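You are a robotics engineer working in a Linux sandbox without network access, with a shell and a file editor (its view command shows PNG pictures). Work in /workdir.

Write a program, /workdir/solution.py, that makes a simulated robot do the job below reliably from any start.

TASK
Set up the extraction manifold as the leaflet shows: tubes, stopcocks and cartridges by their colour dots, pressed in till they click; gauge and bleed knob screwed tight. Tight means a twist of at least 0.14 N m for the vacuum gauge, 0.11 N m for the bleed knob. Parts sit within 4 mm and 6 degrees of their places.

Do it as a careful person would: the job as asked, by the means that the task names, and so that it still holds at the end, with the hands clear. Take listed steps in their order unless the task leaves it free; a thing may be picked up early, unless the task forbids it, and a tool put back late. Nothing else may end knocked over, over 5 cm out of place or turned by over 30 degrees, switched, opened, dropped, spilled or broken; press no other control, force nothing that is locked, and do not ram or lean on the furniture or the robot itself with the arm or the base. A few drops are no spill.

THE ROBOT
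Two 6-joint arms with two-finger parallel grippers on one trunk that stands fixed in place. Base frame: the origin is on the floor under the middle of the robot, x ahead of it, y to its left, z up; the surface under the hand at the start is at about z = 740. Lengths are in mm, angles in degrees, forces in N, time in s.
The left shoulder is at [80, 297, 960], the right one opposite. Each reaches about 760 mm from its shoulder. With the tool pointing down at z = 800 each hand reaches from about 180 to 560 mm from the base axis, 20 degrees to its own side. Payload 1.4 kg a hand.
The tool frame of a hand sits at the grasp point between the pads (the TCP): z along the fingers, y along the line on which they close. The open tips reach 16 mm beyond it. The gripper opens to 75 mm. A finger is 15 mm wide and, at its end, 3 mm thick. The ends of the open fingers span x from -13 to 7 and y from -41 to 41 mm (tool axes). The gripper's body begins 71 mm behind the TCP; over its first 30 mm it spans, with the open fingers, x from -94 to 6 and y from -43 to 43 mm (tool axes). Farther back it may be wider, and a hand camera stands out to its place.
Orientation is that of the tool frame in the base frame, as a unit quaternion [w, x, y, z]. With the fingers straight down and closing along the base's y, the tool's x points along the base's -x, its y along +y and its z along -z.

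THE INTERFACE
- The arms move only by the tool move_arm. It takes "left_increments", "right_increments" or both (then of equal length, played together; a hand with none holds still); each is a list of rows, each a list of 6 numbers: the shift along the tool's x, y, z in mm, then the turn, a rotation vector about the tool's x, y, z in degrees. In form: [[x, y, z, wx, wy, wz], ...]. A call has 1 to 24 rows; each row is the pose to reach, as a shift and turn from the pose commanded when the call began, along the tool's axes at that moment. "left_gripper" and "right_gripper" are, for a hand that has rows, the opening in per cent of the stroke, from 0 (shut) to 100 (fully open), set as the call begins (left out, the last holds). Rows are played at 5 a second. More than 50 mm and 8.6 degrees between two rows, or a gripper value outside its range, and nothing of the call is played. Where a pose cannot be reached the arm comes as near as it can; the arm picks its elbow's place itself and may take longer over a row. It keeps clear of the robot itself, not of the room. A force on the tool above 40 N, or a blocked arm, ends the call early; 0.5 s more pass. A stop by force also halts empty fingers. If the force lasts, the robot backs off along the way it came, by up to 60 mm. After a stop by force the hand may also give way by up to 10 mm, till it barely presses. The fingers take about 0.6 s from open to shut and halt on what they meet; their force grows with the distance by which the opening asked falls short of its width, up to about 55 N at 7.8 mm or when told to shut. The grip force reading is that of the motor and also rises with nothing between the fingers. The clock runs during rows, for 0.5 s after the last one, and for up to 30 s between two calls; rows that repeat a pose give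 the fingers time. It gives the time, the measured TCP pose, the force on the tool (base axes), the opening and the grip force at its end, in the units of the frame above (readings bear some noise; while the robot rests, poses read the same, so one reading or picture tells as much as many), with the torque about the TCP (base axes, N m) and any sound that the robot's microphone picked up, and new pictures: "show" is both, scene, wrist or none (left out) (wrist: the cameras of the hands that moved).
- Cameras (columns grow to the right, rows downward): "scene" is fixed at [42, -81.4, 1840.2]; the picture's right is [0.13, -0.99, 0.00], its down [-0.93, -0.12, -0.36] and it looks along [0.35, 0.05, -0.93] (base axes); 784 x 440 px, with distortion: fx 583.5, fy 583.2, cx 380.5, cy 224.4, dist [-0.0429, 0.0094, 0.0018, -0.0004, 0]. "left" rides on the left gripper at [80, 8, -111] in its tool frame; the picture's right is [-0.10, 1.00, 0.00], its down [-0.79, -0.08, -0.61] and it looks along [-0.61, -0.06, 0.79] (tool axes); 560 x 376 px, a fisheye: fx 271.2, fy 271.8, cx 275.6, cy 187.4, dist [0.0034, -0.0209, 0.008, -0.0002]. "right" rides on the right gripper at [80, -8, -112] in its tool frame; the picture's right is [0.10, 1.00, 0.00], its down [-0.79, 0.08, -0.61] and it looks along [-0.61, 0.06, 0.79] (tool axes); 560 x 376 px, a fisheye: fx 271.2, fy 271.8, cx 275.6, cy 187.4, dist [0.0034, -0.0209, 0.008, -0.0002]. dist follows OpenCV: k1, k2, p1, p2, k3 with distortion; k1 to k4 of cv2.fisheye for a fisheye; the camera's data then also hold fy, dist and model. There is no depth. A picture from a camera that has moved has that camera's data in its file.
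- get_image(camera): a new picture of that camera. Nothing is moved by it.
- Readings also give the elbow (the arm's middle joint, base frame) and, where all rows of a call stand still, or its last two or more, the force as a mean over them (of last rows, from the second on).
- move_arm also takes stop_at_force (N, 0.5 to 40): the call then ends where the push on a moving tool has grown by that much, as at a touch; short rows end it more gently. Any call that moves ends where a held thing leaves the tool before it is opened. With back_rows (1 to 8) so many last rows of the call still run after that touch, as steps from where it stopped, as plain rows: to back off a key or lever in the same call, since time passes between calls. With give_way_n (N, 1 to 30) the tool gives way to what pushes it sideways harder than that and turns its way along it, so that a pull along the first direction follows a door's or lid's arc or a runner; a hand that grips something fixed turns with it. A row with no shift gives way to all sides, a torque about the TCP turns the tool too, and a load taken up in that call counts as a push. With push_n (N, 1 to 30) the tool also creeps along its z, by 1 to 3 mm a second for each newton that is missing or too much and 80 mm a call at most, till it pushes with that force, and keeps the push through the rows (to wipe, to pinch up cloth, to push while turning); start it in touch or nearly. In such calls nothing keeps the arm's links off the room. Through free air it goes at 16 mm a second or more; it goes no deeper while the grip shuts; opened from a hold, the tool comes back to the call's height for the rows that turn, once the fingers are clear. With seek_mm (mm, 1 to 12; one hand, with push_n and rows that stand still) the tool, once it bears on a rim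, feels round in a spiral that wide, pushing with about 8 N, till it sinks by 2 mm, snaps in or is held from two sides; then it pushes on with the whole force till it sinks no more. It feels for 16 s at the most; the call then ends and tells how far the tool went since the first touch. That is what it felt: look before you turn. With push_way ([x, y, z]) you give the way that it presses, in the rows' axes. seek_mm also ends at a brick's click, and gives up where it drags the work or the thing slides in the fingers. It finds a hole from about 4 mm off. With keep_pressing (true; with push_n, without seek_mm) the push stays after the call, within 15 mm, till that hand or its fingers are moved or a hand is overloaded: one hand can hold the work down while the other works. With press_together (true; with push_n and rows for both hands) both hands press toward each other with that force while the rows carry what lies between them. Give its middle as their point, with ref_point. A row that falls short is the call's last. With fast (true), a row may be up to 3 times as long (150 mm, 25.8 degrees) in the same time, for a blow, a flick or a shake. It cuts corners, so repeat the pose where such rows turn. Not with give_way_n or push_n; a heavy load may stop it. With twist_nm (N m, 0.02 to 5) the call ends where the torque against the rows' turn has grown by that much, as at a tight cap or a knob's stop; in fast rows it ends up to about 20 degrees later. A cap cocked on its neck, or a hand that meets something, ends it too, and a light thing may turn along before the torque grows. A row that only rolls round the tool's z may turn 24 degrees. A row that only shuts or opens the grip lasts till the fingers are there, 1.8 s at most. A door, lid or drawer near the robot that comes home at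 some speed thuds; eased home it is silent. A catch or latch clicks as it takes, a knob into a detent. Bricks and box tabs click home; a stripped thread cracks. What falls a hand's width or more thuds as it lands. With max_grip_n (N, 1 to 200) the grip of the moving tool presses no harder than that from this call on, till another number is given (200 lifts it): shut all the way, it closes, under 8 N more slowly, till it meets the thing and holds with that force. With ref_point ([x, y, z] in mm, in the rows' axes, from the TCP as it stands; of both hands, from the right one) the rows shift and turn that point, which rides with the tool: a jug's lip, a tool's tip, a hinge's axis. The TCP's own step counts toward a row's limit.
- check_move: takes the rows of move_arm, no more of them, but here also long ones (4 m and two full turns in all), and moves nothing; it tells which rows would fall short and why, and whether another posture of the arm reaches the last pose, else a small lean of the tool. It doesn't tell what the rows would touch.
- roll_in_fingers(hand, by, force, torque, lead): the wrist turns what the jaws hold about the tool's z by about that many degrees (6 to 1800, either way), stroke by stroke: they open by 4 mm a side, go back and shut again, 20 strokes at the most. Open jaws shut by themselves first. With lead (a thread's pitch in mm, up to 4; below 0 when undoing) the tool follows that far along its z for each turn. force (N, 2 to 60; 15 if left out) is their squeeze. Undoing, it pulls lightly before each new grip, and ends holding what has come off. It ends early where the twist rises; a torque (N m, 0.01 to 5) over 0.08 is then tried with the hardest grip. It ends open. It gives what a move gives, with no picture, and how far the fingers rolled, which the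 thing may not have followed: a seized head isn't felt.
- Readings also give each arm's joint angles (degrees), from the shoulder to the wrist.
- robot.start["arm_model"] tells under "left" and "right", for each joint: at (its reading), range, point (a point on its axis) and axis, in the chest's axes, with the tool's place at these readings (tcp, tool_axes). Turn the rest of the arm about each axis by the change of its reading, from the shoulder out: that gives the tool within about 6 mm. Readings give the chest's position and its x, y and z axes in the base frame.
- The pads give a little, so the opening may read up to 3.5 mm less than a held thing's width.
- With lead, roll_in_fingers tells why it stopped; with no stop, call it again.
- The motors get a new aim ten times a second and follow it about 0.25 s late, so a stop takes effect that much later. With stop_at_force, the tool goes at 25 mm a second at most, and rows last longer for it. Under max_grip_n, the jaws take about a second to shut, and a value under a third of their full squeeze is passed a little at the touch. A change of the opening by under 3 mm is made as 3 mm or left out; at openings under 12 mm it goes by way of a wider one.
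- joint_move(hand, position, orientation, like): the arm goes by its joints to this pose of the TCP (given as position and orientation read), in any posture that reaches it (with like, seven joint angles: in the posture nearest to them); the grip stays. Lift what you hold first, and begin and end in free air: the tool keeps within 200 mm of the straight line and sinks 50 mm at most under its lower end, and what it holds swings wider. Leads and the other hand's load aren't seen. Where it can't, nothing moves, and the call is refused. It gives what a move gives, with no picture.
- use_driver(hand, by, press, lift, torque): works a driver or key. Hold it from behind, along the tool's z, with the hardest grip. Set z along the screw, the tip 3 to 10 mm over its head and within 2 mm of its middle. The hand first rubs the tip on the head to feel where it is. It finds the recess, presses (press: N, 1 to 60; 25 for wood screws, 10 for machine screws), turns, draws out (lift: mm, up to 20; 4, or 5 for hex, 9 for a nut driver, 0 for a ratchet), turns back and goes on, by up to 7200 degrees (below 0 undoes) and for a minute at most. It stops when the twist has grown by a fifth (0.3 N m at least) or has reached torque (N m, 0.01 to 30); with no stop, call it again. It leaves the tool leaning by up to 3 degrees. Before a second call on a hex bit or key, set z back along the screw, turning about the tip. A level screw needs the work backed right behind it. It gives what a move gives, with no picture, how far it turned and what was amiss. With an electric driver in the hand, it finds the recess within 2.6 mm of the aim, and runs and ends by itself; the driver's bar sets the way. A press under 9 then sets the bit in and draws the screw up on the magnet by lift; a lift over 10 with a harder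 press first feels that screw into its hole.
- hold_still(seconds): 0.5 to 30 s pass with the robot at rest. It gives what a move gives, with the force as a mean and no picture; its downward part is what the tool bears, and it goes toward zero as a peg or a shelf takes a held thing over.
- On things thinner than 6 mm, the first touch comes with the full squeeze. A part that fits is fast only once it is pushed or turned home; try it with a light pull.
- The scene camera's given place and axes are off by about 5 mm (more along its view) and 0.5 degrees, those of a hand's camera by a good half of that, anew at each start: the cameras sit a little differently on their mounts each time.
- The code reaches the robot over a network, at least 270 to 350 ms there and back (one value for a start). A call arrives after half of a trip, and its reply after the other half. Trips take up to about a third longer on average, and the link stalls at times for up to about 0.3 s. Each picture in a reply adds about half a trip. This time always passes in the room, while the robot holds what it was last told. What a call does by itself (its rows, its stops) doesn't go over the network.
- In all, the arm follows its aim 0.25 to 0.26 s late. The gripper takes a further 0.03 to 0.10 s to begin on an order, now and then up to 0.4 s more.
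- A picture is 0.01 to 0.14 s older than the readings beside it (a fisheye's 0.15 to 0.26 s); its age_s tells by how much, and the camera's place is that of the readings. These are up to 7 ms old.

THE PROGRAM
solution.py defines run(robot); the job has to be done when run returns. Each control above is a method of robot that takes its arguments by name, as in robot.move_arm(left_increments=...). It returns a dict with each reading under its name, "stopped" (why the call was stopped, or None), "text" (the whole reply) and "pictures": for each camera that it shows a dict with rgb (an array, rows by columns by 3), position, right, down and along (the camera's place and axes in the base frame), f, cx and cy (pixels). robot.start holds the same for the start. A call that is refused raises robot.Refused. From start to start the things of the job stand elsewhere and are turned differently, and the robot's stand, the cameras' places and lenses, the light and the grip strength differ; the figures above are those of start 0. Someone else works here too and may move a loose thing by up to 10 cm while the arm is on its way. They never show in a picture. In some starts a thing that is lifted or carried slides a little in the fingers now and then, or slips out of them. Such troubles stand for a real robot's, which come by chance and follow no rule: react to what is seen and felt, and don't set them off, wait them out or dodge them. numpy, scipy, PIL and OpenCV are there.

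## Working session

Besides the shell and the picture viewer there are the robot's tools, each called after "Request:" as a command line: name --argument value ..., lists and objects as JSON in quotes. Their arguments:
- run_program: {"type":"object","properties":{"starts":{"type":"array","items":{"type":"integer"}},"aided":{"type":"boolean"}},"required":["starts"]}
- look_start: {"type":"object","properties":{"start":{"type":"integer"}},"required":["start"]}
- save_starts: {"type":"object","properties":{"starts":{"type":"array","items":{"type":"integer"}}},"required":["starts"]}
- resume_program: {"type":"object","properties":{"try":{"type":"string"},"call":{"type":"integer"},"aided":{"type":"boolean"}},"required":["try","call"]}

Start 0 reads:
time: 0.0
left_position: [303.1, 254.2, 1013.6]
left_orientation: [0.0, 0.001, 1.0, 0.003]
left_wrist_force: [-0.4, 0.2, 0.0]
left_ft_torque: [0.0, 0.02, 0.04]
left_finger_gap: 75.0
left_finger_force: 0.0
left_joint angles: [9.3, 4.4, 0.0, 92.3, 83.3, 90.3, 9.1]
left_elbow: [99.9, 293.1, 1223.1]
right_position: [267.4, -55.8, 1016.9]
right_orientation: [0.0, -0.001, 1.0, 0.002]
right_wrist_force: [-0.2, -0.4, 0.1]
right_ft_torque: [0.0, 0.01, -0.01]
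right_finger_gap: 75.0
right_finger_force: 0.1
right_joint angles: [44.1, 18.0, 0.0, 75.2, 86.6, 89.8, 44.0]
right_elbow: [132.9, -229.0, 1211.1]
chest position: [-0.2, 0.0, 960.0]
chest axes: [[1.0, 0.0, 0.0], [0.0, 1.0, 0.0], [0.0, 0.0, 1.0]]
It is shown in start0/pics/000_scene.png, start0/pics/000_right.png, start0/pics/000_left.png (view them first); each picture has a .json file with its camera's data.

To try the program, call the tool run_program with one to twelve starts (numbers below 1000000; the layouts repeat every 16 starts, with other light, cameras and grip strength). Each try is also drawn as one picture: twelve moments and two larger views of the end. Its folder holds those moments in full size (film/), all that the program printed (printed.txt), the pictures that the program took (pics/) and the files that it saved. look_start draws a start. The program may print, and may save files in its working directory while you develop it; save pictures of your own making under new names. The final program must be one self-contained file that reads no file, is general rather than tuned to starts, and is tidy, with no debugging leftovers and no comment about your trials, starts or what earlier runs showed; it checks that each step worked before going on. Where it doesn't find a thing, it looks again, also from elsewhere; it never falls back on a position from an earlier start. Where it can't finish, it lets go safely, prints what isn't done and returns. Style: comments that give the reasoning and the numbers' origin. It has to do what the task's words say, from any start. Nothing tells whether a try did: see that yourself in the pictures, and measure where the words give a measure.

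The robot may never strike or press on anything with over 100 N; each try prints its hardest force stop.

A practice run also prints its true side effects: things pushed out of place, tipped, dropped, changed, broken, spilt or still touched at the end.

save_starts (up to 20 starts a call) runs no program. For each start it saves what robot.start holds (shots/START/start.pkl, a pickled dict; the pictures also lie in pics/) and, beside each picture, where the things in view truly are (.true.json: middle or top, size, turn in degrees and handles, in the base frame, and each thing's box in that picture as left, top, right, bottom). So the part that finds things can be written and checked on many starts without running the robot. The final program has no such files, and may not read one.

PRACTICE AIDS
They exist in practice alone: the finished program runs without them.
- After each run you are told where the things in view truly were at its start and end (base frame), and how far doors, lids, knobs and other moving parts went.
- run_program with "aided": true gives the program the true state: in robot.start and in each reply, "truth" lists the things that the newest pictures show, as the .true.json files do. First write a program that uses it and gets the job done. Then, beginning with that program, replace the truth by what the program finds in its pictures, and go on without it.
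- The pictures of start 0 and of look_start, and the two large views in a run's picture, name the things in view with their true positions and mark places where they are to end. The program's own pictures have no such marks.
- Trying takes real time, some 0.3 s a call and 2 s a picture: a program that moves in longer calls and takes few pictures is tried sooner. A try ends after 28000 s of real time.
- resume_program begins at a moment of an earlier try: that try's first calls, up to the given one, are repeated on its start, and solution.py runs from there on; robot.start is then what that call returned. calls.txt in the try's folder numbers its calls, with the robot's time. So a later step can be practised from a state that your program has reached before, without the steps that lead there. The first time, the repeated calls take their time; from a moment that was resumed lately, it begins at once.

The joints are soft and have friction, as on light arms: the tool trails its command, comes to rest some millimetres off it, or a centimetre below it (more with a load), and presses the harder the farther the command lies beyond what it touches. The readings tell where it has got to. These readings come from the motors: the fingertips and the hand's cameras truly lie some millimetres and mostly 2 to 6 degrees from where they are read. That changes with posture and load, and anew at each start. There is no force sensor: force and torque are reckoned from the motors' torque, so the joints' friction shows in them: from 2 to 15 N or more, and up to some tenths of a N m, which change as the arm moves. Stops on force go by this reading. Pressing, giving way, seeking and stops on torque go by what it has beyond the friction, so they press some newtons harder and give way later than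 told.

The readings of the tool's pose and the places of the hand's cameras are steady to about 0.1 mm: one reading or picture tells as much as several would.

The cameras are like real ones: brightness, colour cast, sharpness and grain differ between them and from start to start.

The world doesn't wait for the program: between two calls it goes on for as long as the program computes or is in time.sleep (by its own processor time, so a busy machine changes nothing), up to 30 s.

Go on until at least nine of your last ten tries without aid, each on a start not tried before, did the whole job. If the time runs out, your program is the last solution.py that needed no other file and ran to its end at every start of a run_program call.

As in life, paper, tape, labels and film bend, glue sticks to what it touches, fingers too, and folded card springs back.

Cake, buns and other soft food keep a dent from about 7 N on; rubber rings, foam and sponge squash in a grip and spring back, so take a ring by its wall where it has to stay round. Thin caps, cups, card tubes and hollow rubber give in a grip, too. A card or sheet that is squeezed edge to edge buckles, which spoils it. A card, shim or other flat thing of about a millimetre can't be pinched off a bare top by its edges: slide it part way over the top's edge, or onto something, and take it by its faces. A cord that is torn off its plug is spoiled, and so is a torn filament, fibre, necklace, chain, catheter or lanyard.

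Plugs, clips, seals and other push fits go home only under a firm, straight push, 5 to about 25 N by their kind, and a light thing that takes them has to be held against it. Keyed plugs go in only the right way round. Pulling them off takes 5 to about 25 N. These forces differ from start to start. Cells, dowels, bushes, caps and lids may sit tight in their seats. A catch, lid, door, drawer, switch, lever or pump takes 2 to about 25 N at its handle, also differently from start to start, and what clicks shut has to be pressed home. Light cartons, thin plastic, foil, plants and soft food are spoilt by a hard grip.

```bash
cd /workdir; ls -laR . | head -50; cat start0/pics/*.json; nproc; free -g; python3 -c "import cv2, scipy, numpy; print(cv2.__version__, scipy.__version__, numpy.__version__)"; pip list 2>/dev/null
```

```text
.:
total 16
drwxr-xr-x  4 agent agent 4096 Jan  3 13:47 .
drwxr-xr-x 22 root  root  4096 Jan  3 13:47 ..
drwxr-xr-x  2 agent agent 4096 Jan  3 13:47 pics
drwxr-xr-x  3 agent agent 4096 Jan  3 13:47 start0

./pics:
total 8
drwxr-xr-x 2 agent agent 4096 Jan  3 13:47 .
drwxr-xr-x 4 agent agent 4096 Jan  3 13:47 ..

./start0:
total 12
drwxr-xr-x 3 agent agent 4096 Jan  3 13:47 .
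drwxr-xr-x 4 agent agent 4096 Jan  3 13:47 ..
drwxr-xr-x 2 agent agent 4096 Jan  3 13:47 pics

./start0/pics:
total 1128
drwxr-xr-x 2 agent agent   4096 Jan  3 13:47 .
drwxr-xr-x 3 agent agent   4096 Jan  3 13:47 ..
-rw-r--r-- 1 agent agent    272 Jan  1  1970 000_left.json
-rw-r--r-- 1 agent agent 320461 Jan  1  1970 000_left.png
-rw-r--r-- 1 agent agent    270 Jan  1  1970 000_right.json
-rw-r--r-- 1 agent agent 348156 Jan  1  1970 000_right.png
-rw-r--r-- 1 agent agent    272 Jan  1  1970 000_scene.json
-rw-r--r-- 1 agent agent 460733 Jan  1  1970 000_scene.png
{"position": [223.3, 262.1, 1125.1], "right": [0.1002, 0.9949, 0.0074], "down": [0.786, -0.0837, 0.6125], "along": [0.6101, -0.0556, -0.7905], "f": 271.2, "cx": 275.6, "cy": 187.4, "fy": 271.8, "dist": [0.0034, -0.0209, 0.008, -0.0002], "model": "fisheye", "age_s": 0.206}{"position": [187.3, -63.6, 1128.8], "right": [-0.0983, 0.9951, 0.0061], "down": [0.786, 0.074, 0.6138], "along": [0.6103, 0.0652, -0.7895], "f": 271.2, "cx": 275.6, "cy": 187.4, "fy": 271.8, "dist": [0.0034, -0.0209, 0.008, -0.0002], "model": "fisheye", "age_s": 0.187}{"position": [42.0, -81.4, 1840.2], "right": [0.13, -0.9915, 0.0], "down": [-0.9264, -0.1214, -0.3565], "along": [0.3535, 0.0463, -0.9343], "f": 583.5, "cx": 380.5, "cy": 224.4, "fy": 583.2, "dist": [-0.0429, 0.0094, 0.0018, -0.0004, 0], "model": "radial", "age_s": 0.067}2
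               total        used        free      shared  buff/cache   available
Mem:               3           0           3           0           0           3
Swap:              0           0           0
4.12.0 1.16.1 2.3.5
```

View /workdir/start0/pics/000_scene.png

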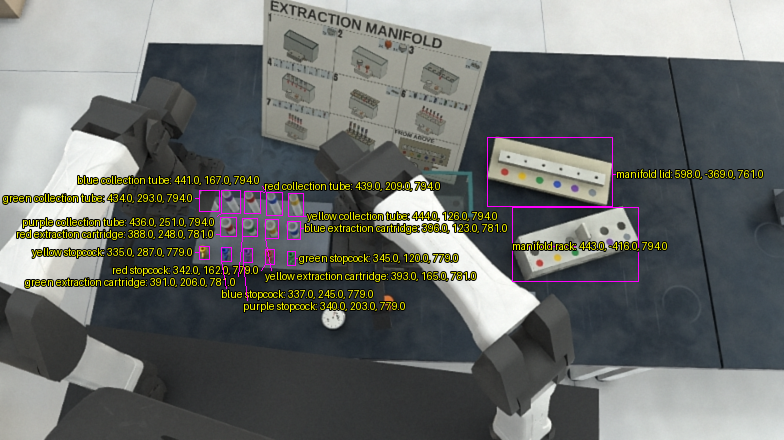

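View /workdir/start0/pics/000_right.png

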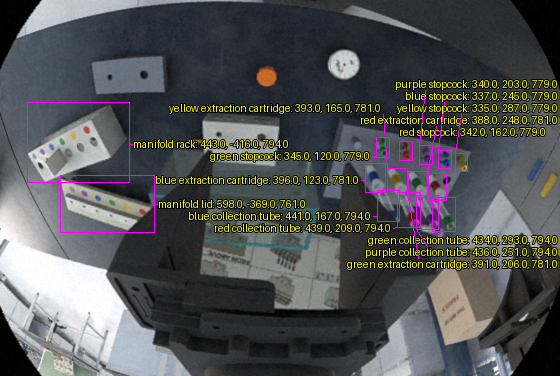

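View /workdir/start0/pics/000_left.png

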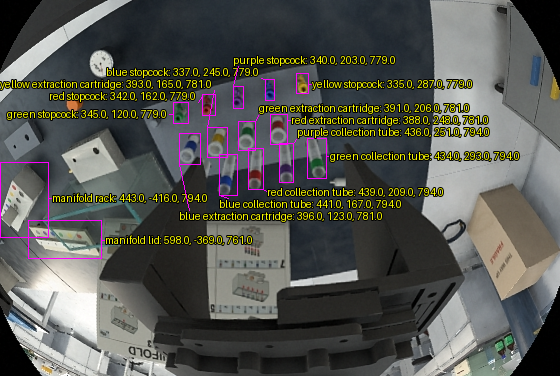

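Request:
save_starts --starts '[0,1,2,3,4,5,6,7,8,9,10,11,12,13,14,15]'

```text
shots/0: start.pkl, pics/000_scene.true.json, pics/000_right.true.json, pics/000_left.true.json
shots/1: start.pkl, pics/000_scene.true.json, pics/000_right.true.json, pics/000_left.true.json
shots/2: start.pkl, pics/000_scene.true.json, pics/000_right.true.json, pics/000_left.true.json
shots/3: start.pkl, pics/000_scene.true.json, pics/000_right.true.json, pics/000_left.true.json
shots/4: start.pkl, pics/000_scene.true.json, pics/000_right.true.json, pics/000_left.true.json
shots/5: start.pkl, pics/000_scene.true.json, pics/000_right.true.json, pics/000_left.true.json
shots/6: start.pkl, pics/000_scene.true.json, pics/000_right.true.json, pics/000_left.true.json
shots/7: start.pkl, pics/000_scene.true.json, pics/000_right.true.json, pics/000_left.true.json
shots/8: start.pkl, pics/000_scene.true.json, pics/000_right.true.json, pics/000_left.true.json
shots/9: start.pkl, pics/000_scene.true.json, pics/000_right.true.json, pics/000_left.true.json
shots/10: start.pkl, pics/000_scene.true.json, pics/000_right.true.json, pics/000_left.true.json
shots/11: start.pkl, pics/000_scene.true.json, pics/000_right.true.json, pics/000_left.true.json
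shots/12: start.pkl, pics/000_scene.true.json, pics/000_right.true.json, pics/000_left.true.json
shots/13: start.pkl, pics/000_scene.true.json, pics/000_right.true.json, pics/000_left.true.json
shots/14: start.pkl, pics/000_scene.true.json, pics/000_right.true.json, pics/000_left.true.json
shots/15: start.pkl, pics/000_scene.true.json, pics/000_right.true.json, pics/000_left.true.json
```

Request:
look_start --start 1

```text
time: 0.0
left_position: [334.6, 300.0, 992.6]
left_orientation: [0.0, 0.001, 1.0, -0.001]
left_wrist_force: [0.1, -0.1, 0.1]
left_ft_torque: [0.01, -0.01, -0.01]
left_finger_gap: 75.1
left_finger_force: 0.1
left_joint angles: [0.0, 10.1, 0.0, 90.7, 79.1, 89.9, -0.2]
left_elbow: [126.1, 300.1, 1220.1]
right_position: [272.6, 10.0, 992.8]
right_orientation: [-0.001, -0.001, 1.0, 0.002]
right_wrist_force: [0.3, 0.6, -0.8]
right_ft_torque: [-0.02, 0.01, 0.03]
right_finger_gap: 75.1
right_finger_force: 0.1
right_joint angles: [50.3, 30.5, 0.0, 62.8, 86.6, 89.8, 50.2]
right_elbow: [157.9, -180.9, 1187.0]
chest position: [-0.0, 0.2, 959.9]
chest axes: [[1.0, -0.0003, 0.0], [0.0003, 1.0, 0.0], [0.0, 0.0, 1.0]]
pictures: runs/002_start1/pics/000_scene.png, runs/002_start1/pics/000_right.png, runs/002_start1/pics/000_left.png
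```

```bash
cd /workdir; cat shots/0/pics/000_scene.true.json; echo; cat shots/0/pics/000_left.true.json; echo; python3 -c "
import pickle
d=pickle.load(open('shots/0/start.pkl','rb'))
for k,v in d.items():
    if k=='pictures':
        for c,p in v.items():
            print(c,{a:(b if a!='rgb' else b.shape) for a,b in p.items()})
    else: print(k,v)
"; ls -R shots/0 runs
```

```text
{"time_s": 0.0, "things": [{"name": "manifold rack", "centre": [443.0, -416.0, 794.0], "size": [218.0, 72.0, 108.0], "yaw": -66.0, "tilt": 0, "foot_top_z": [740.0, 848.0], "box": [512, 207, 638, 281]}, {"name": "manifold lid", "centre": [598.0, -369.0, 761.0], "size": [244.0, 96.0, 42.0], "yaw": -98.0, "tilt": 0, "foot_top_z": [740.0, 782.0], "box": [487, 137, 612, 206]}, {"name": "red collection tube", "centre": [439.0, 209.0, 794.0], "size": [16.0, 16.0, 100.0], "yaw": -87.0, "tilt": 0, "foot_top_z": [744.0, 844.0], "box": [244, 191, 260, 213]}, {"name": "yellow collection tube", "centre": [444.0, 126.0, 794.0], "size": [16.0, 16.0, 100.0], "yaw": -87.0, "tilt": 0, "foot_top_z": [744.0, 844.0], "box": [288, 193, 303, 216]}, {"name": "green collection tube", "centre": [434.0, 293.0, 794.0], "size": [16.0, 16.0, 100.0], "yaw": -87.0, "tilt": 0, "foot_top_z": [744.0, 844.0], "box": [199, 190, 219, 211]}, {"name": "blue collection tube", "centre": [441.0, 167.0, 794.0], "size": [16.0, 16.0, 100.0], "yaw": -87.0, "tilt": 0, "foot_top_z": [744.0, 844.0], "box": [266, 192, 282, 215]}, {"name": "purple collection tube", "centre": [436.0, 251.0, 794.0], "size": [16.0, 16.0, 100.0], "yaw": -87.0, "tilt": 0, "foot_top_z": [744.0, 844.0], "box": [221, 190, 240, 213]}, {"name": "red stopcock", "centre": [342.0, 162.0, 779.0], "size": [12.0, 22.0, 35.0], "yaw": -87.0, "tilt": 0, "foot_top_z": [762.0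, 797.0], "box": [265, 249, 274, 264]}, {"name": "red extraction cartridge", "centre": [388.0, 248.0, 781.0], "size": [21.0, 21.0, 74.0], "yaw": -87.0, "tilt": 0, "foot_top_z": [744.0, 818.0], "box": [220, 217, 236, 236]}, {"name": "yellow stopcock", "centre": [335.0, 287.0, 779.0], "size": [12.0, 22.0, 35.0], "yaw": -87.0, "tilt": 0, "foot_top_z": [762.0, 797.0], "box": [199, 246, 209, 259]}, {"name": "yellow extraction cartridge", "centre": [393.0, 165.0, 781.0], "size": [21.0, 21.0, 74.0], "yaw": -87.0, "tilt": 0, "foot_top_z": [744.0, 818.0], "box": [265, 219, 278, 238]}, {"name": "green stopcock", "centre": [345.0, 120.0, 779.0], "size": [12.0, 22.0, 35.0], "yaw": -87.0, "tilt": 0, "foot_top_z": [762.0, 797.0], "box": [287, 251, 295, 265]}, {"name": "green extraction cartridge", "centre": [391.0, 206.0, 781.0], "size": [21.0, 21.0, 74.0], "yaw": -87.0, "tilt": 0, "foot_top_z": [744.0, 818.0], "box": [242, 218, 257, 236]}, {"name": "blue stopcock", "centre": [337.0, 245.0, 779.0], "size": [12.0, 22.0, 35.0], "yaw": -87.0, "tilt": 0, "foot_top_z": [762.0, 797.0], "box": [221, 247, 231, 261]}, {"name": "blue extraction cartridge", "centre": [396.0, 123.0, 781.0], "size": [21.0, 21.0, 74.0], "yaw": -87.0, "tilt": 0, "foot_top_z": [744.0, 818.0], "box": [287, 221, 300, 239]}, {"name": "purple stopcock", "centre": [340.0, 203.0, 779.0], "size": [12.0, 22.0, 35.0], "yaw": -87.0, "tilt": 0, "foot_top_z": [762.0, 797.0], "box": [243, 248, 252, 262]}]}
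{"time_s": 0.0, "things": [{"name": "manifold rack", "centre": [443.0, -416.0, 794.0], "size": [218.0, 72.0, 108.0], "yaw": -66.0, "tilt": 0, "foot_top_z": [740.0, 848.0], "box": [0, 162, 48, 237]}, {"name": "manifold lid", "centre": [598.0, -369.0, 761.0], "size": [244.0, 96.0, 42.0], "yaw": -98.0, "tilt": 0, "foot_top_z": [740.0, 782.0], "box": [28, 220, 101, 258]}, {"name": "red collection tube", "centre": [439.0, 209.0, 794.0], "size": [16.0, 16.0, 100.0], "yaw": -87.0, "tilt": 0, "foot_top_z": [744.0, 844.0], "box": [248, 148, 263, 189]}, {"name": "yellow collection tube", "centre": [444.0, 126.0, 794.0], "size": [16.0, 16.0, 100.0], "yaw": -87.0, "tilt": 0, "foot_top_z": [744.0, 844.0]}, {"name": "green collection tube", "centre": [434.0, 293.0, 794.0], "size": [16.0, 16.0, 100.0], "yaw": -87.0, "tilt": 0, "foot_top_z": [744.0, 844.0], "box": [307, 138, 326, 178]}, {"name": "blue collection tube", "centre": [441.0, 167.0, 794.0], "size": [16.0, 16.0, 100.0], "yaw": -87.0, "tilt": 0, "foot_top_z": [744.0, 844.0], "box": [219, 154, 237, 195]}, {"name": "purple collection tube", "centre": [436.0, 251.0, 794.0], "size": [16.0, 16.0, 100.0], "yaw": -87.0, "tilt": 0, "foot_top_z": [744.0, 844.0], "box": [279, 143, 293, 182]}, {"name": "red stopcock", "centre": [342.0, 162.0, 779.0], "size": [12.0, 22.0, 35.0], "yaw": -87.0, "tilt": 0, "foot_top_z": [762.0, 797.0], "box": [202, 94, 215, 115]}, {"name": "red extraction cartridge", "centre": [388.0, 248.0, 781.0], "size": [21.0, 21.0, 74.0], "yaw": -87.0, "tilt": 0, "foot_top_z": [744.0, 818.0], "box": [270, 114, 287, 144]}, {"name": "yellow stopcock", "centre": [335.0, 287.0, 779.0], "size": [12.0, 22.0, 35.0], "yaw": -87.0, "tilt": 0, "foot_top_z": [762.0, 797.0], "box": [296, 73, 308, 93]}, {"name": "yellow extraction cartridge",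 "centre": [393.0, 165.0, 781.0], "size": [21.0, 21.0, 74.0], "yaw": -87.0, "tilt": 0, "foot_top_z": [744.0, 818.0], "box": [207, 127, 227, 157]}, {"name": "green stopcock", "centre": [345.0, 120.0, 779.0], "size": [12.0, 22.0, 35.0], "yaw": -87.0, "tilt": 0, "foot_top_z": [762.0, 797.0], "box": [173, 102, 188, 123]}, {"name": "green extraction cartridge", "centre": [391.0, 206.0, 781.0], "size": [21.0, 21.0, 74.0], "yaw": -87.0, "tilt": 0, "foot_top_z": [744.0, 818.0], "box": [238, 121, 255, 150]}, {"name": "blue stopcock", "centre": [337.0, 245.0, 779.0], "size": [12.0, 22.0, 35.0], "yaw": -87.0, "tilt": 0, "foot_top_z": [762.0, 797.0], "box": [265, 79, 274, 100]}, {"name": "blue extraction cartridge", "centre": [396.0, 123.0, 781.0], "size": [21.0, 21.0, 74.0], "yaw": -87.0, "tilt": 0, "foot_top_z": [744.0, 818.0], "box": [179, 133, 200, 164]}, {"name": "purple stopcock", "centre": [340.0, 203.0, 779.0], "size": [12.0, 22.0, 35.0], "yaw": -87.0, "tilt": 0, "foot_top_z": [762.0, 797.0], "box": [233, 86, 243, 108]}]}
stopped None
text time: 0.0
left_position: [303.1, 254.2, 1013.6]
left_orientation: [0.0, 0.001, 1.0, 0.003]
left_wrist_force: [-0.4, 0.2, 0.0]
left_ft_torque: [0.0, 0.02, 0.04]
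left_finger_gap: 75.0
left_finger_force: 0.0
left_joint angles: [9.3, 4.4, 0.0, 92.3, 83.3, 90.3, 9.1]
left_elbow: [99.9, 293.1, 1223.1]
right_position: [267.4, -55.8, 1016.9]
right_orientation: [0.0, -0.001, 1.0, 0.002]
right_wrist_force: [-0.2, -0.4, 0.1]
right_ft_torque: [0.0, 0.01, -0.01]
right_finger_gap: 75.0
right_finger_force: 0.1
right_joint angles: [44.1, 18.0, 0.0, 75.2, 86.6, 89.8, 44.0]
right_elbow: [132.9, -229.0, 1211.1]
chest position: [-0.2, 0.0, 960.0]
chest axes: [[1.0, 0.0, 0.0], [0.0, 1.0, 0.0], [0.0, 0.0, 1.0]]
time 0.0
left_position [303.1, 254.2, 1013.6]
left_orientation [0.0, 0.001, 1.0, 0.003]
left_wrist_force [-0.4, 0.2, 0.0]
left_ft_torque [0.0, 0.02, 0.04]
left_finger_gap 75.0
left_finger_force 0.0
left_joint angles [9.3, 4.4, 0.0, 92.3, 83.3, 90.3, 9.1]
left_elbow [99.9, 293.1, 1223.1]
right_position [267.4, -55.8, 1016.9]
right_orientation [0.0, -0.001, 1.0, 0.002]
right_wrist_force [-0.2, -0.4, 0.1]
right_ft_torque [0.0, 0.01, -0.01]
right_finger_gap 75.0
right_finger_force 0.1
right_joint angles [44.1, 18.0, 0.0, 75.2, 86.6, 89.8, 44.0]
right_elbow [132.9, -229.0, 1211.1]
chest position [-0.2, 0.0, 960.0]
chest axes [[1.0, 0.0, 0.0], [0.0, 1.0, 0.0], [0.0, 0.0, 1.0]]
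scene {'position': array([  42. ,  -81.4, 1840.2]), 'right': array([ 0.13  , -0.9915,  0.    ]), 'down': array([-0.9264, -0.1214, -0.3565]), 'along': array([ 0.3535,  0.0463, -0.9343]), 'f': 583.5, 'cx': 380.5, 'cy': 224.4, 'fy': 583.2, 'dist': array([-0.0429,  0.0094,  0.0018, -0.0004,  0.    ]), 'model': 'radial', 'age_s': 0.067, 'rgb': (440, 784, 3)}
right {'position': array([ 187.3,  -63.6, 1128.8]), 'right': array([-0.0983,  0.9951,  0.0061]), 'down': array([0.786 , 0.074 , 0.6138]), 'along': array([ 0.6103,  0.0652, -0.7895]), 'f': 271.2, 'cx': 275.6, 'cy': 187.4, 'fy': 271.8, 'dist': array([ 0.0034, -0.0209,  0.008 , -0.0002]), 'model': 'fisheye', 'age_s': 0.187, 'rgb': (376, 560, 3)}
left {'position': array([ 223.3,  262.1, 1125.1]), 'right': array([0.1002, 0.9949, 0.0074]), 'down': array([ 0.786 , -0.0837,  0.6125]), 'along': array([ 0.6101, -0.0556, -0.7905]), 'f': 271.2, 'cx': 275.6, 'cy': 187.4, 'fy': 271.8, 'dist': array([ 0.0034, -0.0209,  0.008 , -0.0002]), 'model': 'fisheye', 'age_s': 0.206, 'rgb': (376, 560, 3)}
arm_model {'left': {'at': [9.26, 4.44, 0.0, 92.32, 83.27, 90.32, 9.13], 'range': [[-148.0, 173.0], [-88.0, 118.0], [0.0, 0.0], [2.0, 175.0], [-88.0, 88.0], [2.0, 178.0], [-118.0, 118.0]], 'point': [[60.0, 300.0, -40.9], [79.7, 296.8, 0.0], [79.7, 296.8, 0.0], [99.9, 293.5, 263.2], [347.0, 253.2, 294.0], [386.0, 246.9, 220.0], [347.0, 253.4, 184.7]], 'axis': [[0.0, 0.0, -1.0], [0.1609, 0.987, 0.0], [0.0, 0.0, 0.0], [0.1609, 0.987, 0.0], [0.1609, 0.987, 0.0], [0.987, -0.1609, -0.0004], [-0.0005, -0.0055, 1.0]], 'slides': [False, False, False, False, False, False, False], 'tcp': [303.1, 254.2, 53.7], 'tool_axes': [[-1.0, 0.0022, -0.0005], [0.0022, 1.0, 0.0055], [0.0005, 0.0055, -1.0]]}, 'right': {'at': [44.12, 18.04, 0.0, 75.18, 86.59, 89.85, 44.01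], 'range': [[-148.0, 173.0], [-88.0, 118.0], [0.0, 0.0], [2.0, 175.0], [-88.0, 88.0], [2.0, 178.0], [-118.0, 118.0]], 'point': [[60.0, -300.0, -40.9], [74.3, -286.1, 0.0], [74.3, -286.1, 0.0], [133.0, -229.1, 251.0], [311.1, -56.5, 297.2], [339.6, -28.9, 223.3], [311.3, -56.2, 187.9]], 'axis': [[0.0, 0.0, 1.0], [-0.6962, 0.7179, 0.0], [0.0, 0.0, 0.0], [-0.6962, 0.7179, 0.0], [-0.6962, 0.7179, 0.0], [-0.7179, -0.6962, -0.0034], [0.0006, 0.0042, -1.0]], 'slides': [False, False, False, False, False, False, False], 'tcp': [267.4, -55.7, 56.8], 'tool_axes': [[-1.0, -0.0019, -0.0006], [-0.0019, 1.0, 0.0042], [0.0006, 0.0042, -1.0]]}}
runs:
002_start1

runs/002_start1:
pics

runs/002_start1/pics:
000_left.json
000_left.png
000_right.json
000_right.png
000_scene.json
000_scene.png

shots/0:
pics
start.pkl

shots/0/pics:
000_left.json
000_left.png
000_left.true.json
000_right.json
000_right.png
000_right.true.json
000_scene.json
000_scene.png
000_scene.true.json
```

View /workdir/shots/0/pics/000_scene.png

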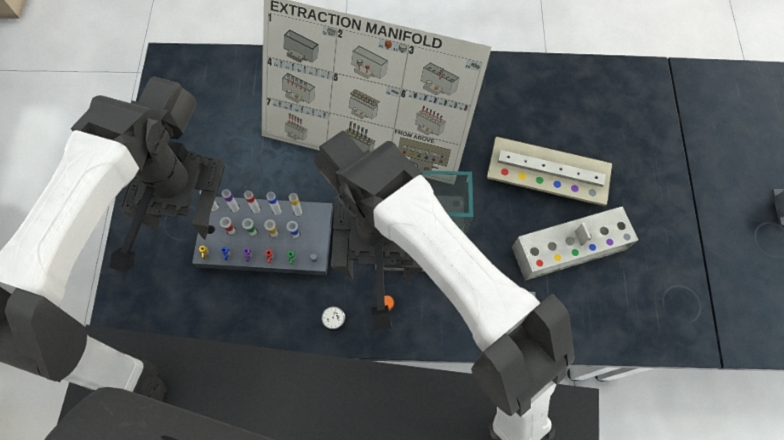

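View /workdir/runs/002_start1/pics/000_scene.png

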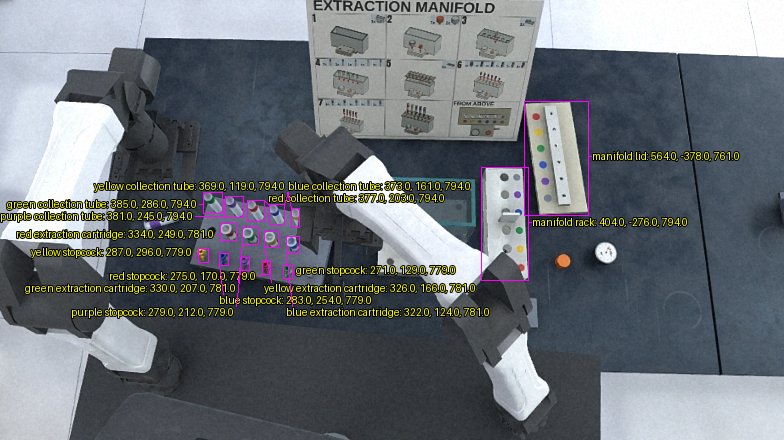

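```bash
cd /workdir; mkdir -p v; python3 -c "
import cv2, numpy as np
for g in range(4):
    ims=[cv2.imread(f'shots/{i}/pics/000_scene.png') for i in range(4*g,4*g+4)]
    cv2.imwrite(f'v/m{g}.png',np.vstack([np.hstack(ims[:2]),np.hstack(ims[2:])]))
"
python3 - <<'E'
import json
for i in range(16):
    T={}
    for c in ['scene','left','right']:
        for t in json.load(open(f'shots/{i}/pics/000_{c}.true.json'))['things']:
            T[t['name']]=t
    print(i,len(T))
    for n,t in T.items():
        if not any(k in n for k in ['tube','stopcock','cartridge']) or n.startswith('red'):
            print('   ',n,t['centre'],t['size'],t['yaw'],t['foot_top_z'],{k:v for k,v in t.items() if k not in ['name','centre','size','yaw','tilt','foot_top_z','box']})
E
```

```text
0 16
    manifold rack [443.0, -416.0, 794.0] [218.0, 72.0, 108.0] -66.0 [740.0, 848.0] {}
    manifold lid [598.0, -369.0, 761.0] [244.0, 96.0, 42.0] -98.0 [740.0, 782.0] {}
    red collection tube [439.0, 209.0, 794.0] [16.0, 16.0, 100.0] -87.0 [744.0, 844.0] {}
    red stopcock [342.0, 162.0, 779.0] [12.0, 22.0, 35.0] -87.0 [762.0, 797.0] {}
    red extraction cartridge [388.0, 248.0, 781.0] [21.0, 21.0, 74.0] -87.0 [744.0, 818.0] {}
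1 16
    manifold rack [404.0, -276.0, 794.0] [218.0, 72.0, 108.0] 4.0 [740.0, 848.0] {}
    manifold lid [564.0, -378.0, 761.0] [244.0, 96.0, 42.0] -172.0 [740.0, 782.0] {}
    red collection tube [377.0, 203.0, 794.0] [16.0, 16.0, 100.0] -95.0 [744.0, 844.0] {}
    red stopcock [275.0, 170.0, 779.0] [12.0, 22.0, 35.0] -95.0 [762.0, 797.0] {}
    red extraction cartridge [334.0, 249.0, 781.0] [21.0, 21.0, 74.0] -95.0 [744.0, 818.0] {}
2 16
    manifold rack [392.0, -434.0, 794.0] [218.0, 72.0, 108.0] -84.0 [740.0, 848.0] {}
    manifold lid [640.0, -442.0, 761.0] [244.0, 96.0, 42.0] 157.0 [740.0, 782.0] {}
    red collection tube [532.0, 219.0, 794.0] [16.0, 16.0, 100.0] -70.0 [744.0, 844.0] {}
    red stopcock [453.0, 146.0, 779.0] [12.0, 22.0, 35.0] -70.0 [762.0, 797.0] {}
    red extraction cartridge [473.0, 242.0, 781.0] [21.0, 21.0, 74.0] -70.0 [744.0, 818.0] {}
3 16
    manifold rack [409.0, -432.0, 794.0] [218.0, 72.0, 108.0] 2.0 [740.0, 848.0] {}
    manifold lid [599.0, -384.0, 761.0] [244.0, 96.0, 42.0] -95.0 [740.0, 782.0] {}
    red collection tube [586.0, 179.0, 794.0] [16.0, 16.0, 100.0] -107.0 [744.0, 844.0] {}
    red stopcock [479.0, 168.0, 779.0] [12.0, 22.0, 35.0] -107.0 [762.0, 797.0] {}
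    red extraction cartridge [553.0, 233.0, 781.0] [21.0, 21.0, 74.0] -107.0 [744.0, 818.0] {}
4 16
    manifold rack [405.0, -302.0, 794.0] [218.0, 72.0, 108.0] -91.0 [740.0, 848.0] {}
    manifold lid [579.0, -323.0, 761.0] [244.0, 96.0, 42.0] 62.0 [740.0, 782.0] {}
    red collection tube [465.0, 335.0, 794.0] [16.0, 16.0, 100.0] -81.0 [744.0, 844.0] {}
    red stopcock [373.0, 278.0, 779.0] [12.0, 22.0, 35.0] -81.0 [762.0, 797.0] {}
    red extraction cartridge [411.0, 369.0, 781.0] [21.0, 21.0, 74.0] -81.0 [744.0, 818.0] {}
5 16
    manifold rack [279.0, -475.0, 794.0] [218.0, 72.0, 108.0] -33.0 [740.0, 848.0] {}
    manifold lid [500.0, -504.0, 761.0] [244.0, 96.0, 42.0] -112.0 [740.0, 782.0] {}
    red collection tube [539.0, 254.0, 794.0] [16.0, 16.0, 100.0] -70.0 [744.0, 844.0] {}
    red stopcock [460.0, 181.0, 779.0] [12.0, 22.0, 35.0] -70.0 [762.0, 797.0] {}
    red extraction cartridge [480.0, 277.0, 781.0] [21.0, 21.0, 74.0] -70.0 [744.0, 818.0] {}
6 16
    manifold rack [433.0, -443.0, 794.0] [218.0, 72.0, 108.0] -96.0 [740.0, 848.0] {}
    manifold lid [640.0, -530.0, 761.0] [244.0, 96.0, 42.0] -144.0 [740.0, 782.0] {}
    red collection tube [506.0, 160.0, 794.0] [16.0, 16.0, 100.0] -77.0 [744.0, 844.0] {}
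    red stopcock [419.0, 97.0, 779.0] [12.0, 22.0, 35.0] -77.0 [762.0, 797.0] {}
    red extraction cartridge [450.0, 190.0, 781.0] [21.0, 21.0, 74.0] -77.0 [744.0, 818.0] {}
7 16
    manifold rack [265.0, -474.0, 794.0] [218.0, 72.0, 108.0] 167.0 [740.0, 848.0] {}
    manifold lid [463.0, -386.0, 761.0] [244.0, 96.0, 42.0] -85.0 [740.0, 782.0] {}
    red collection tube [376.0, 185.0, 794.0] [16.0, 16.0, 100.0] -117.0 [744.0, 844.0] {}
    red stopcock [268.0, 192.0, 779.0] [12.0, 22.0, 35.0] -117.0 [762.0, 797.0] {}
    red extraction cartridge [352.0, 244.0, 781.0] [21.0, 21.0, 74.0] -117.0 [744.0, 818.0] {}
8 16
    manifold rack [543.0, -366.0, 794.0] [218.0, 72.0, 108.0] 174.0 [740.0, 848.0] {}
    manifold lid [561.0, -587.0, 761.0] [244.0, 96.0, 42.0] 163.0 [740.0, 782.0] {}
    red collection tube [562.0, 151.0, 794.0] [16.0, 16.0, 100.0] -90.0 [744.0, 844.0] {}
    red stopcock [463.0, 110.0, 779.0] [12.0, 22.0, 35.0] -90.0 [762.0, 797.0] {}
    red extraction cartridge [515.0, 194.0, 781.0] [21.0, 21.0, 74.0] -90.0 [744.0, 818.0] {}
9 16
    manifold rack [408.0, -457.0, 794.0] [218.0, 72.0, 108.0] -163.0 [740.0, 848.0] {}
    manifold lid [651.0, -383.0, 761.0] [244.0, 96.0, 42.0] -93.0 [740.0, 782.0] {}
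    red collection tube [428.0, 171.0, 794.0] [16.0, 16.0, 100.0] -94.0 [744.0, 844.0] {}
    red stopcock [326.0, 137.0, 779.0] [12.0, 22.0, 35.0] -94.0 [762.0, 797.0] {}
    red extraction cartridge [384.0, 217.0, 781.0] [21.0, 21.0, 74.0] -94.0 [744.0, 818.0] {}
10 16
    manifold rack [459.0, -393.0, 794.0] [218.0, 72.0, 108.0] -92.0 [740.0, 848.0] {}
    manifold lid [595.0, -300.0, 761.0] [244.0, 96.0, 42.0] -109.0 [740.0, 782.0] {}
    red collection tube [520.0, 315.0, 794.0] [16.0, 16.0, 100.0] -84.0 [744.0, 844.0] {}
    red stopcock [426.0, 263.0, 779.0] [12.0, 22.0, 35.0] -84.0 [762.0, 797.0] {}
    red extraction cartridge [468.0, 351.0, 781.0] [21.0, 21.0, 74.0] -84.0 [744.0, 818.0] {}
11 16
    manifold rack [574.0, -339.0, 794.0] [218.0, 72.0, 108.0] -90.0 [740.0, 848.0] {}
    manifold lid [704.0, -312.0, 761.0] [244.0, 96.0, 42.0] 100.0 [740.0, 782.0] {}
    red collection tube [547.0, 266.0, 794.0] [16.0, 16.0, 100.0] -96.0 [744.0, 844.0] {}
    red stopcock [444.0, 235.0, 779.0] [12.0, 22.0, 35.0] -96.0 [762.0, 797.0] {}
    red extraction cartridge [504.0, 313.0, 781.0] [21.0, 21.0, 74.0] -96.0 [744.0, 818.0] {}
12 16
    manifold rack [441.0, -376.0, 794.0] [218.0, 72.0, 108.0] -81.0 [740.0, 848.0] {}
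    manifold lid [606.0, -191.0, 761.0] [244.0, 96.0, 42.0] 98.0 [740.0, 782.0] {}
    red collection tube [522.0, 210.0, 794.0] [16.0, 16.0, 100.0] -64.0 [744.0, 844.0] {}
    red extraction cartridge [460.0, 226.0, 781.0] [21.0, 21.0, 74.0] -64.0 [744.0, 818.0] {}
13 16
    manifold rack [407.0, -270.0, 794.0] [218.0, 72.0, 108.0] -80.0 [740.0, 848.0] {}
    manifold lid [566.0, -225.0, 761.0] [244.0, 96.0, 42.0] -110.0 [740.0, 782.0] {}
    red collection tube [461.0, 364.0, 794.0] [16.0, 16.0, 100.0] -88.0 [744.0, 844.0] {}
    red stopcock [363.0, 318.0, 779.0] [12.0, 22.0, 35.0] -88.0 [762.0, 797.0] {}
    red extraction cartridge [411.0, 404.0, 781.0] [21.0, 21.0, 74.0] -88.0 [744.0, 818.0] {}
14 16
    manifold rack [469.0, -501.0, 794.0] [218.0, 72.0, 108.0] -71.0 [740.0, 848.0] {}
    manifold lid [687.0, -449.0, 761.0] [244.0, 96.0, 42.0] 46.0 [740.0, 782.0] {}
    red collection tube [546.0, 224.0, 794.0] [16.0, 16.0, 100.0] -88.0 [744.0, 844.0] {}
    red stopcock [448.0, 178.0, 779.0] [12.0, 22.0, 35.0] -88.0 [762.0, 797.0] {}
    red extraction cartridge [496.0, 264.0, 781.0] [21.0, 21.0, 74.0] -88.0 [744.0, 818.0] {}
15 16
    manifold rack [344.0, -433.0, 794.0] [218.0, 72.0, 108.0] 95.0 [740.0, 848.0] {}
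    manifold lid [517.0, -518.0, 761.0] [244.0, 96.0, 42.0] 87.0 [740.0, 782.0] {}
    red collection tube [335.0, 123.0, 794.0] [16.0, 16.0, 100.0] -122.0 [744.0, 844.0] {}
    red stopcock [228.0, 141.0, 779.0] [12.0, 22.0, 35.0] -122.0 [762.0, 797.0] {}
    red extraction cartridge [316.0, 184.0, 781.0] [21.0, 21.0, 74.0] -122.0 [744.0, 818.0] {}
```

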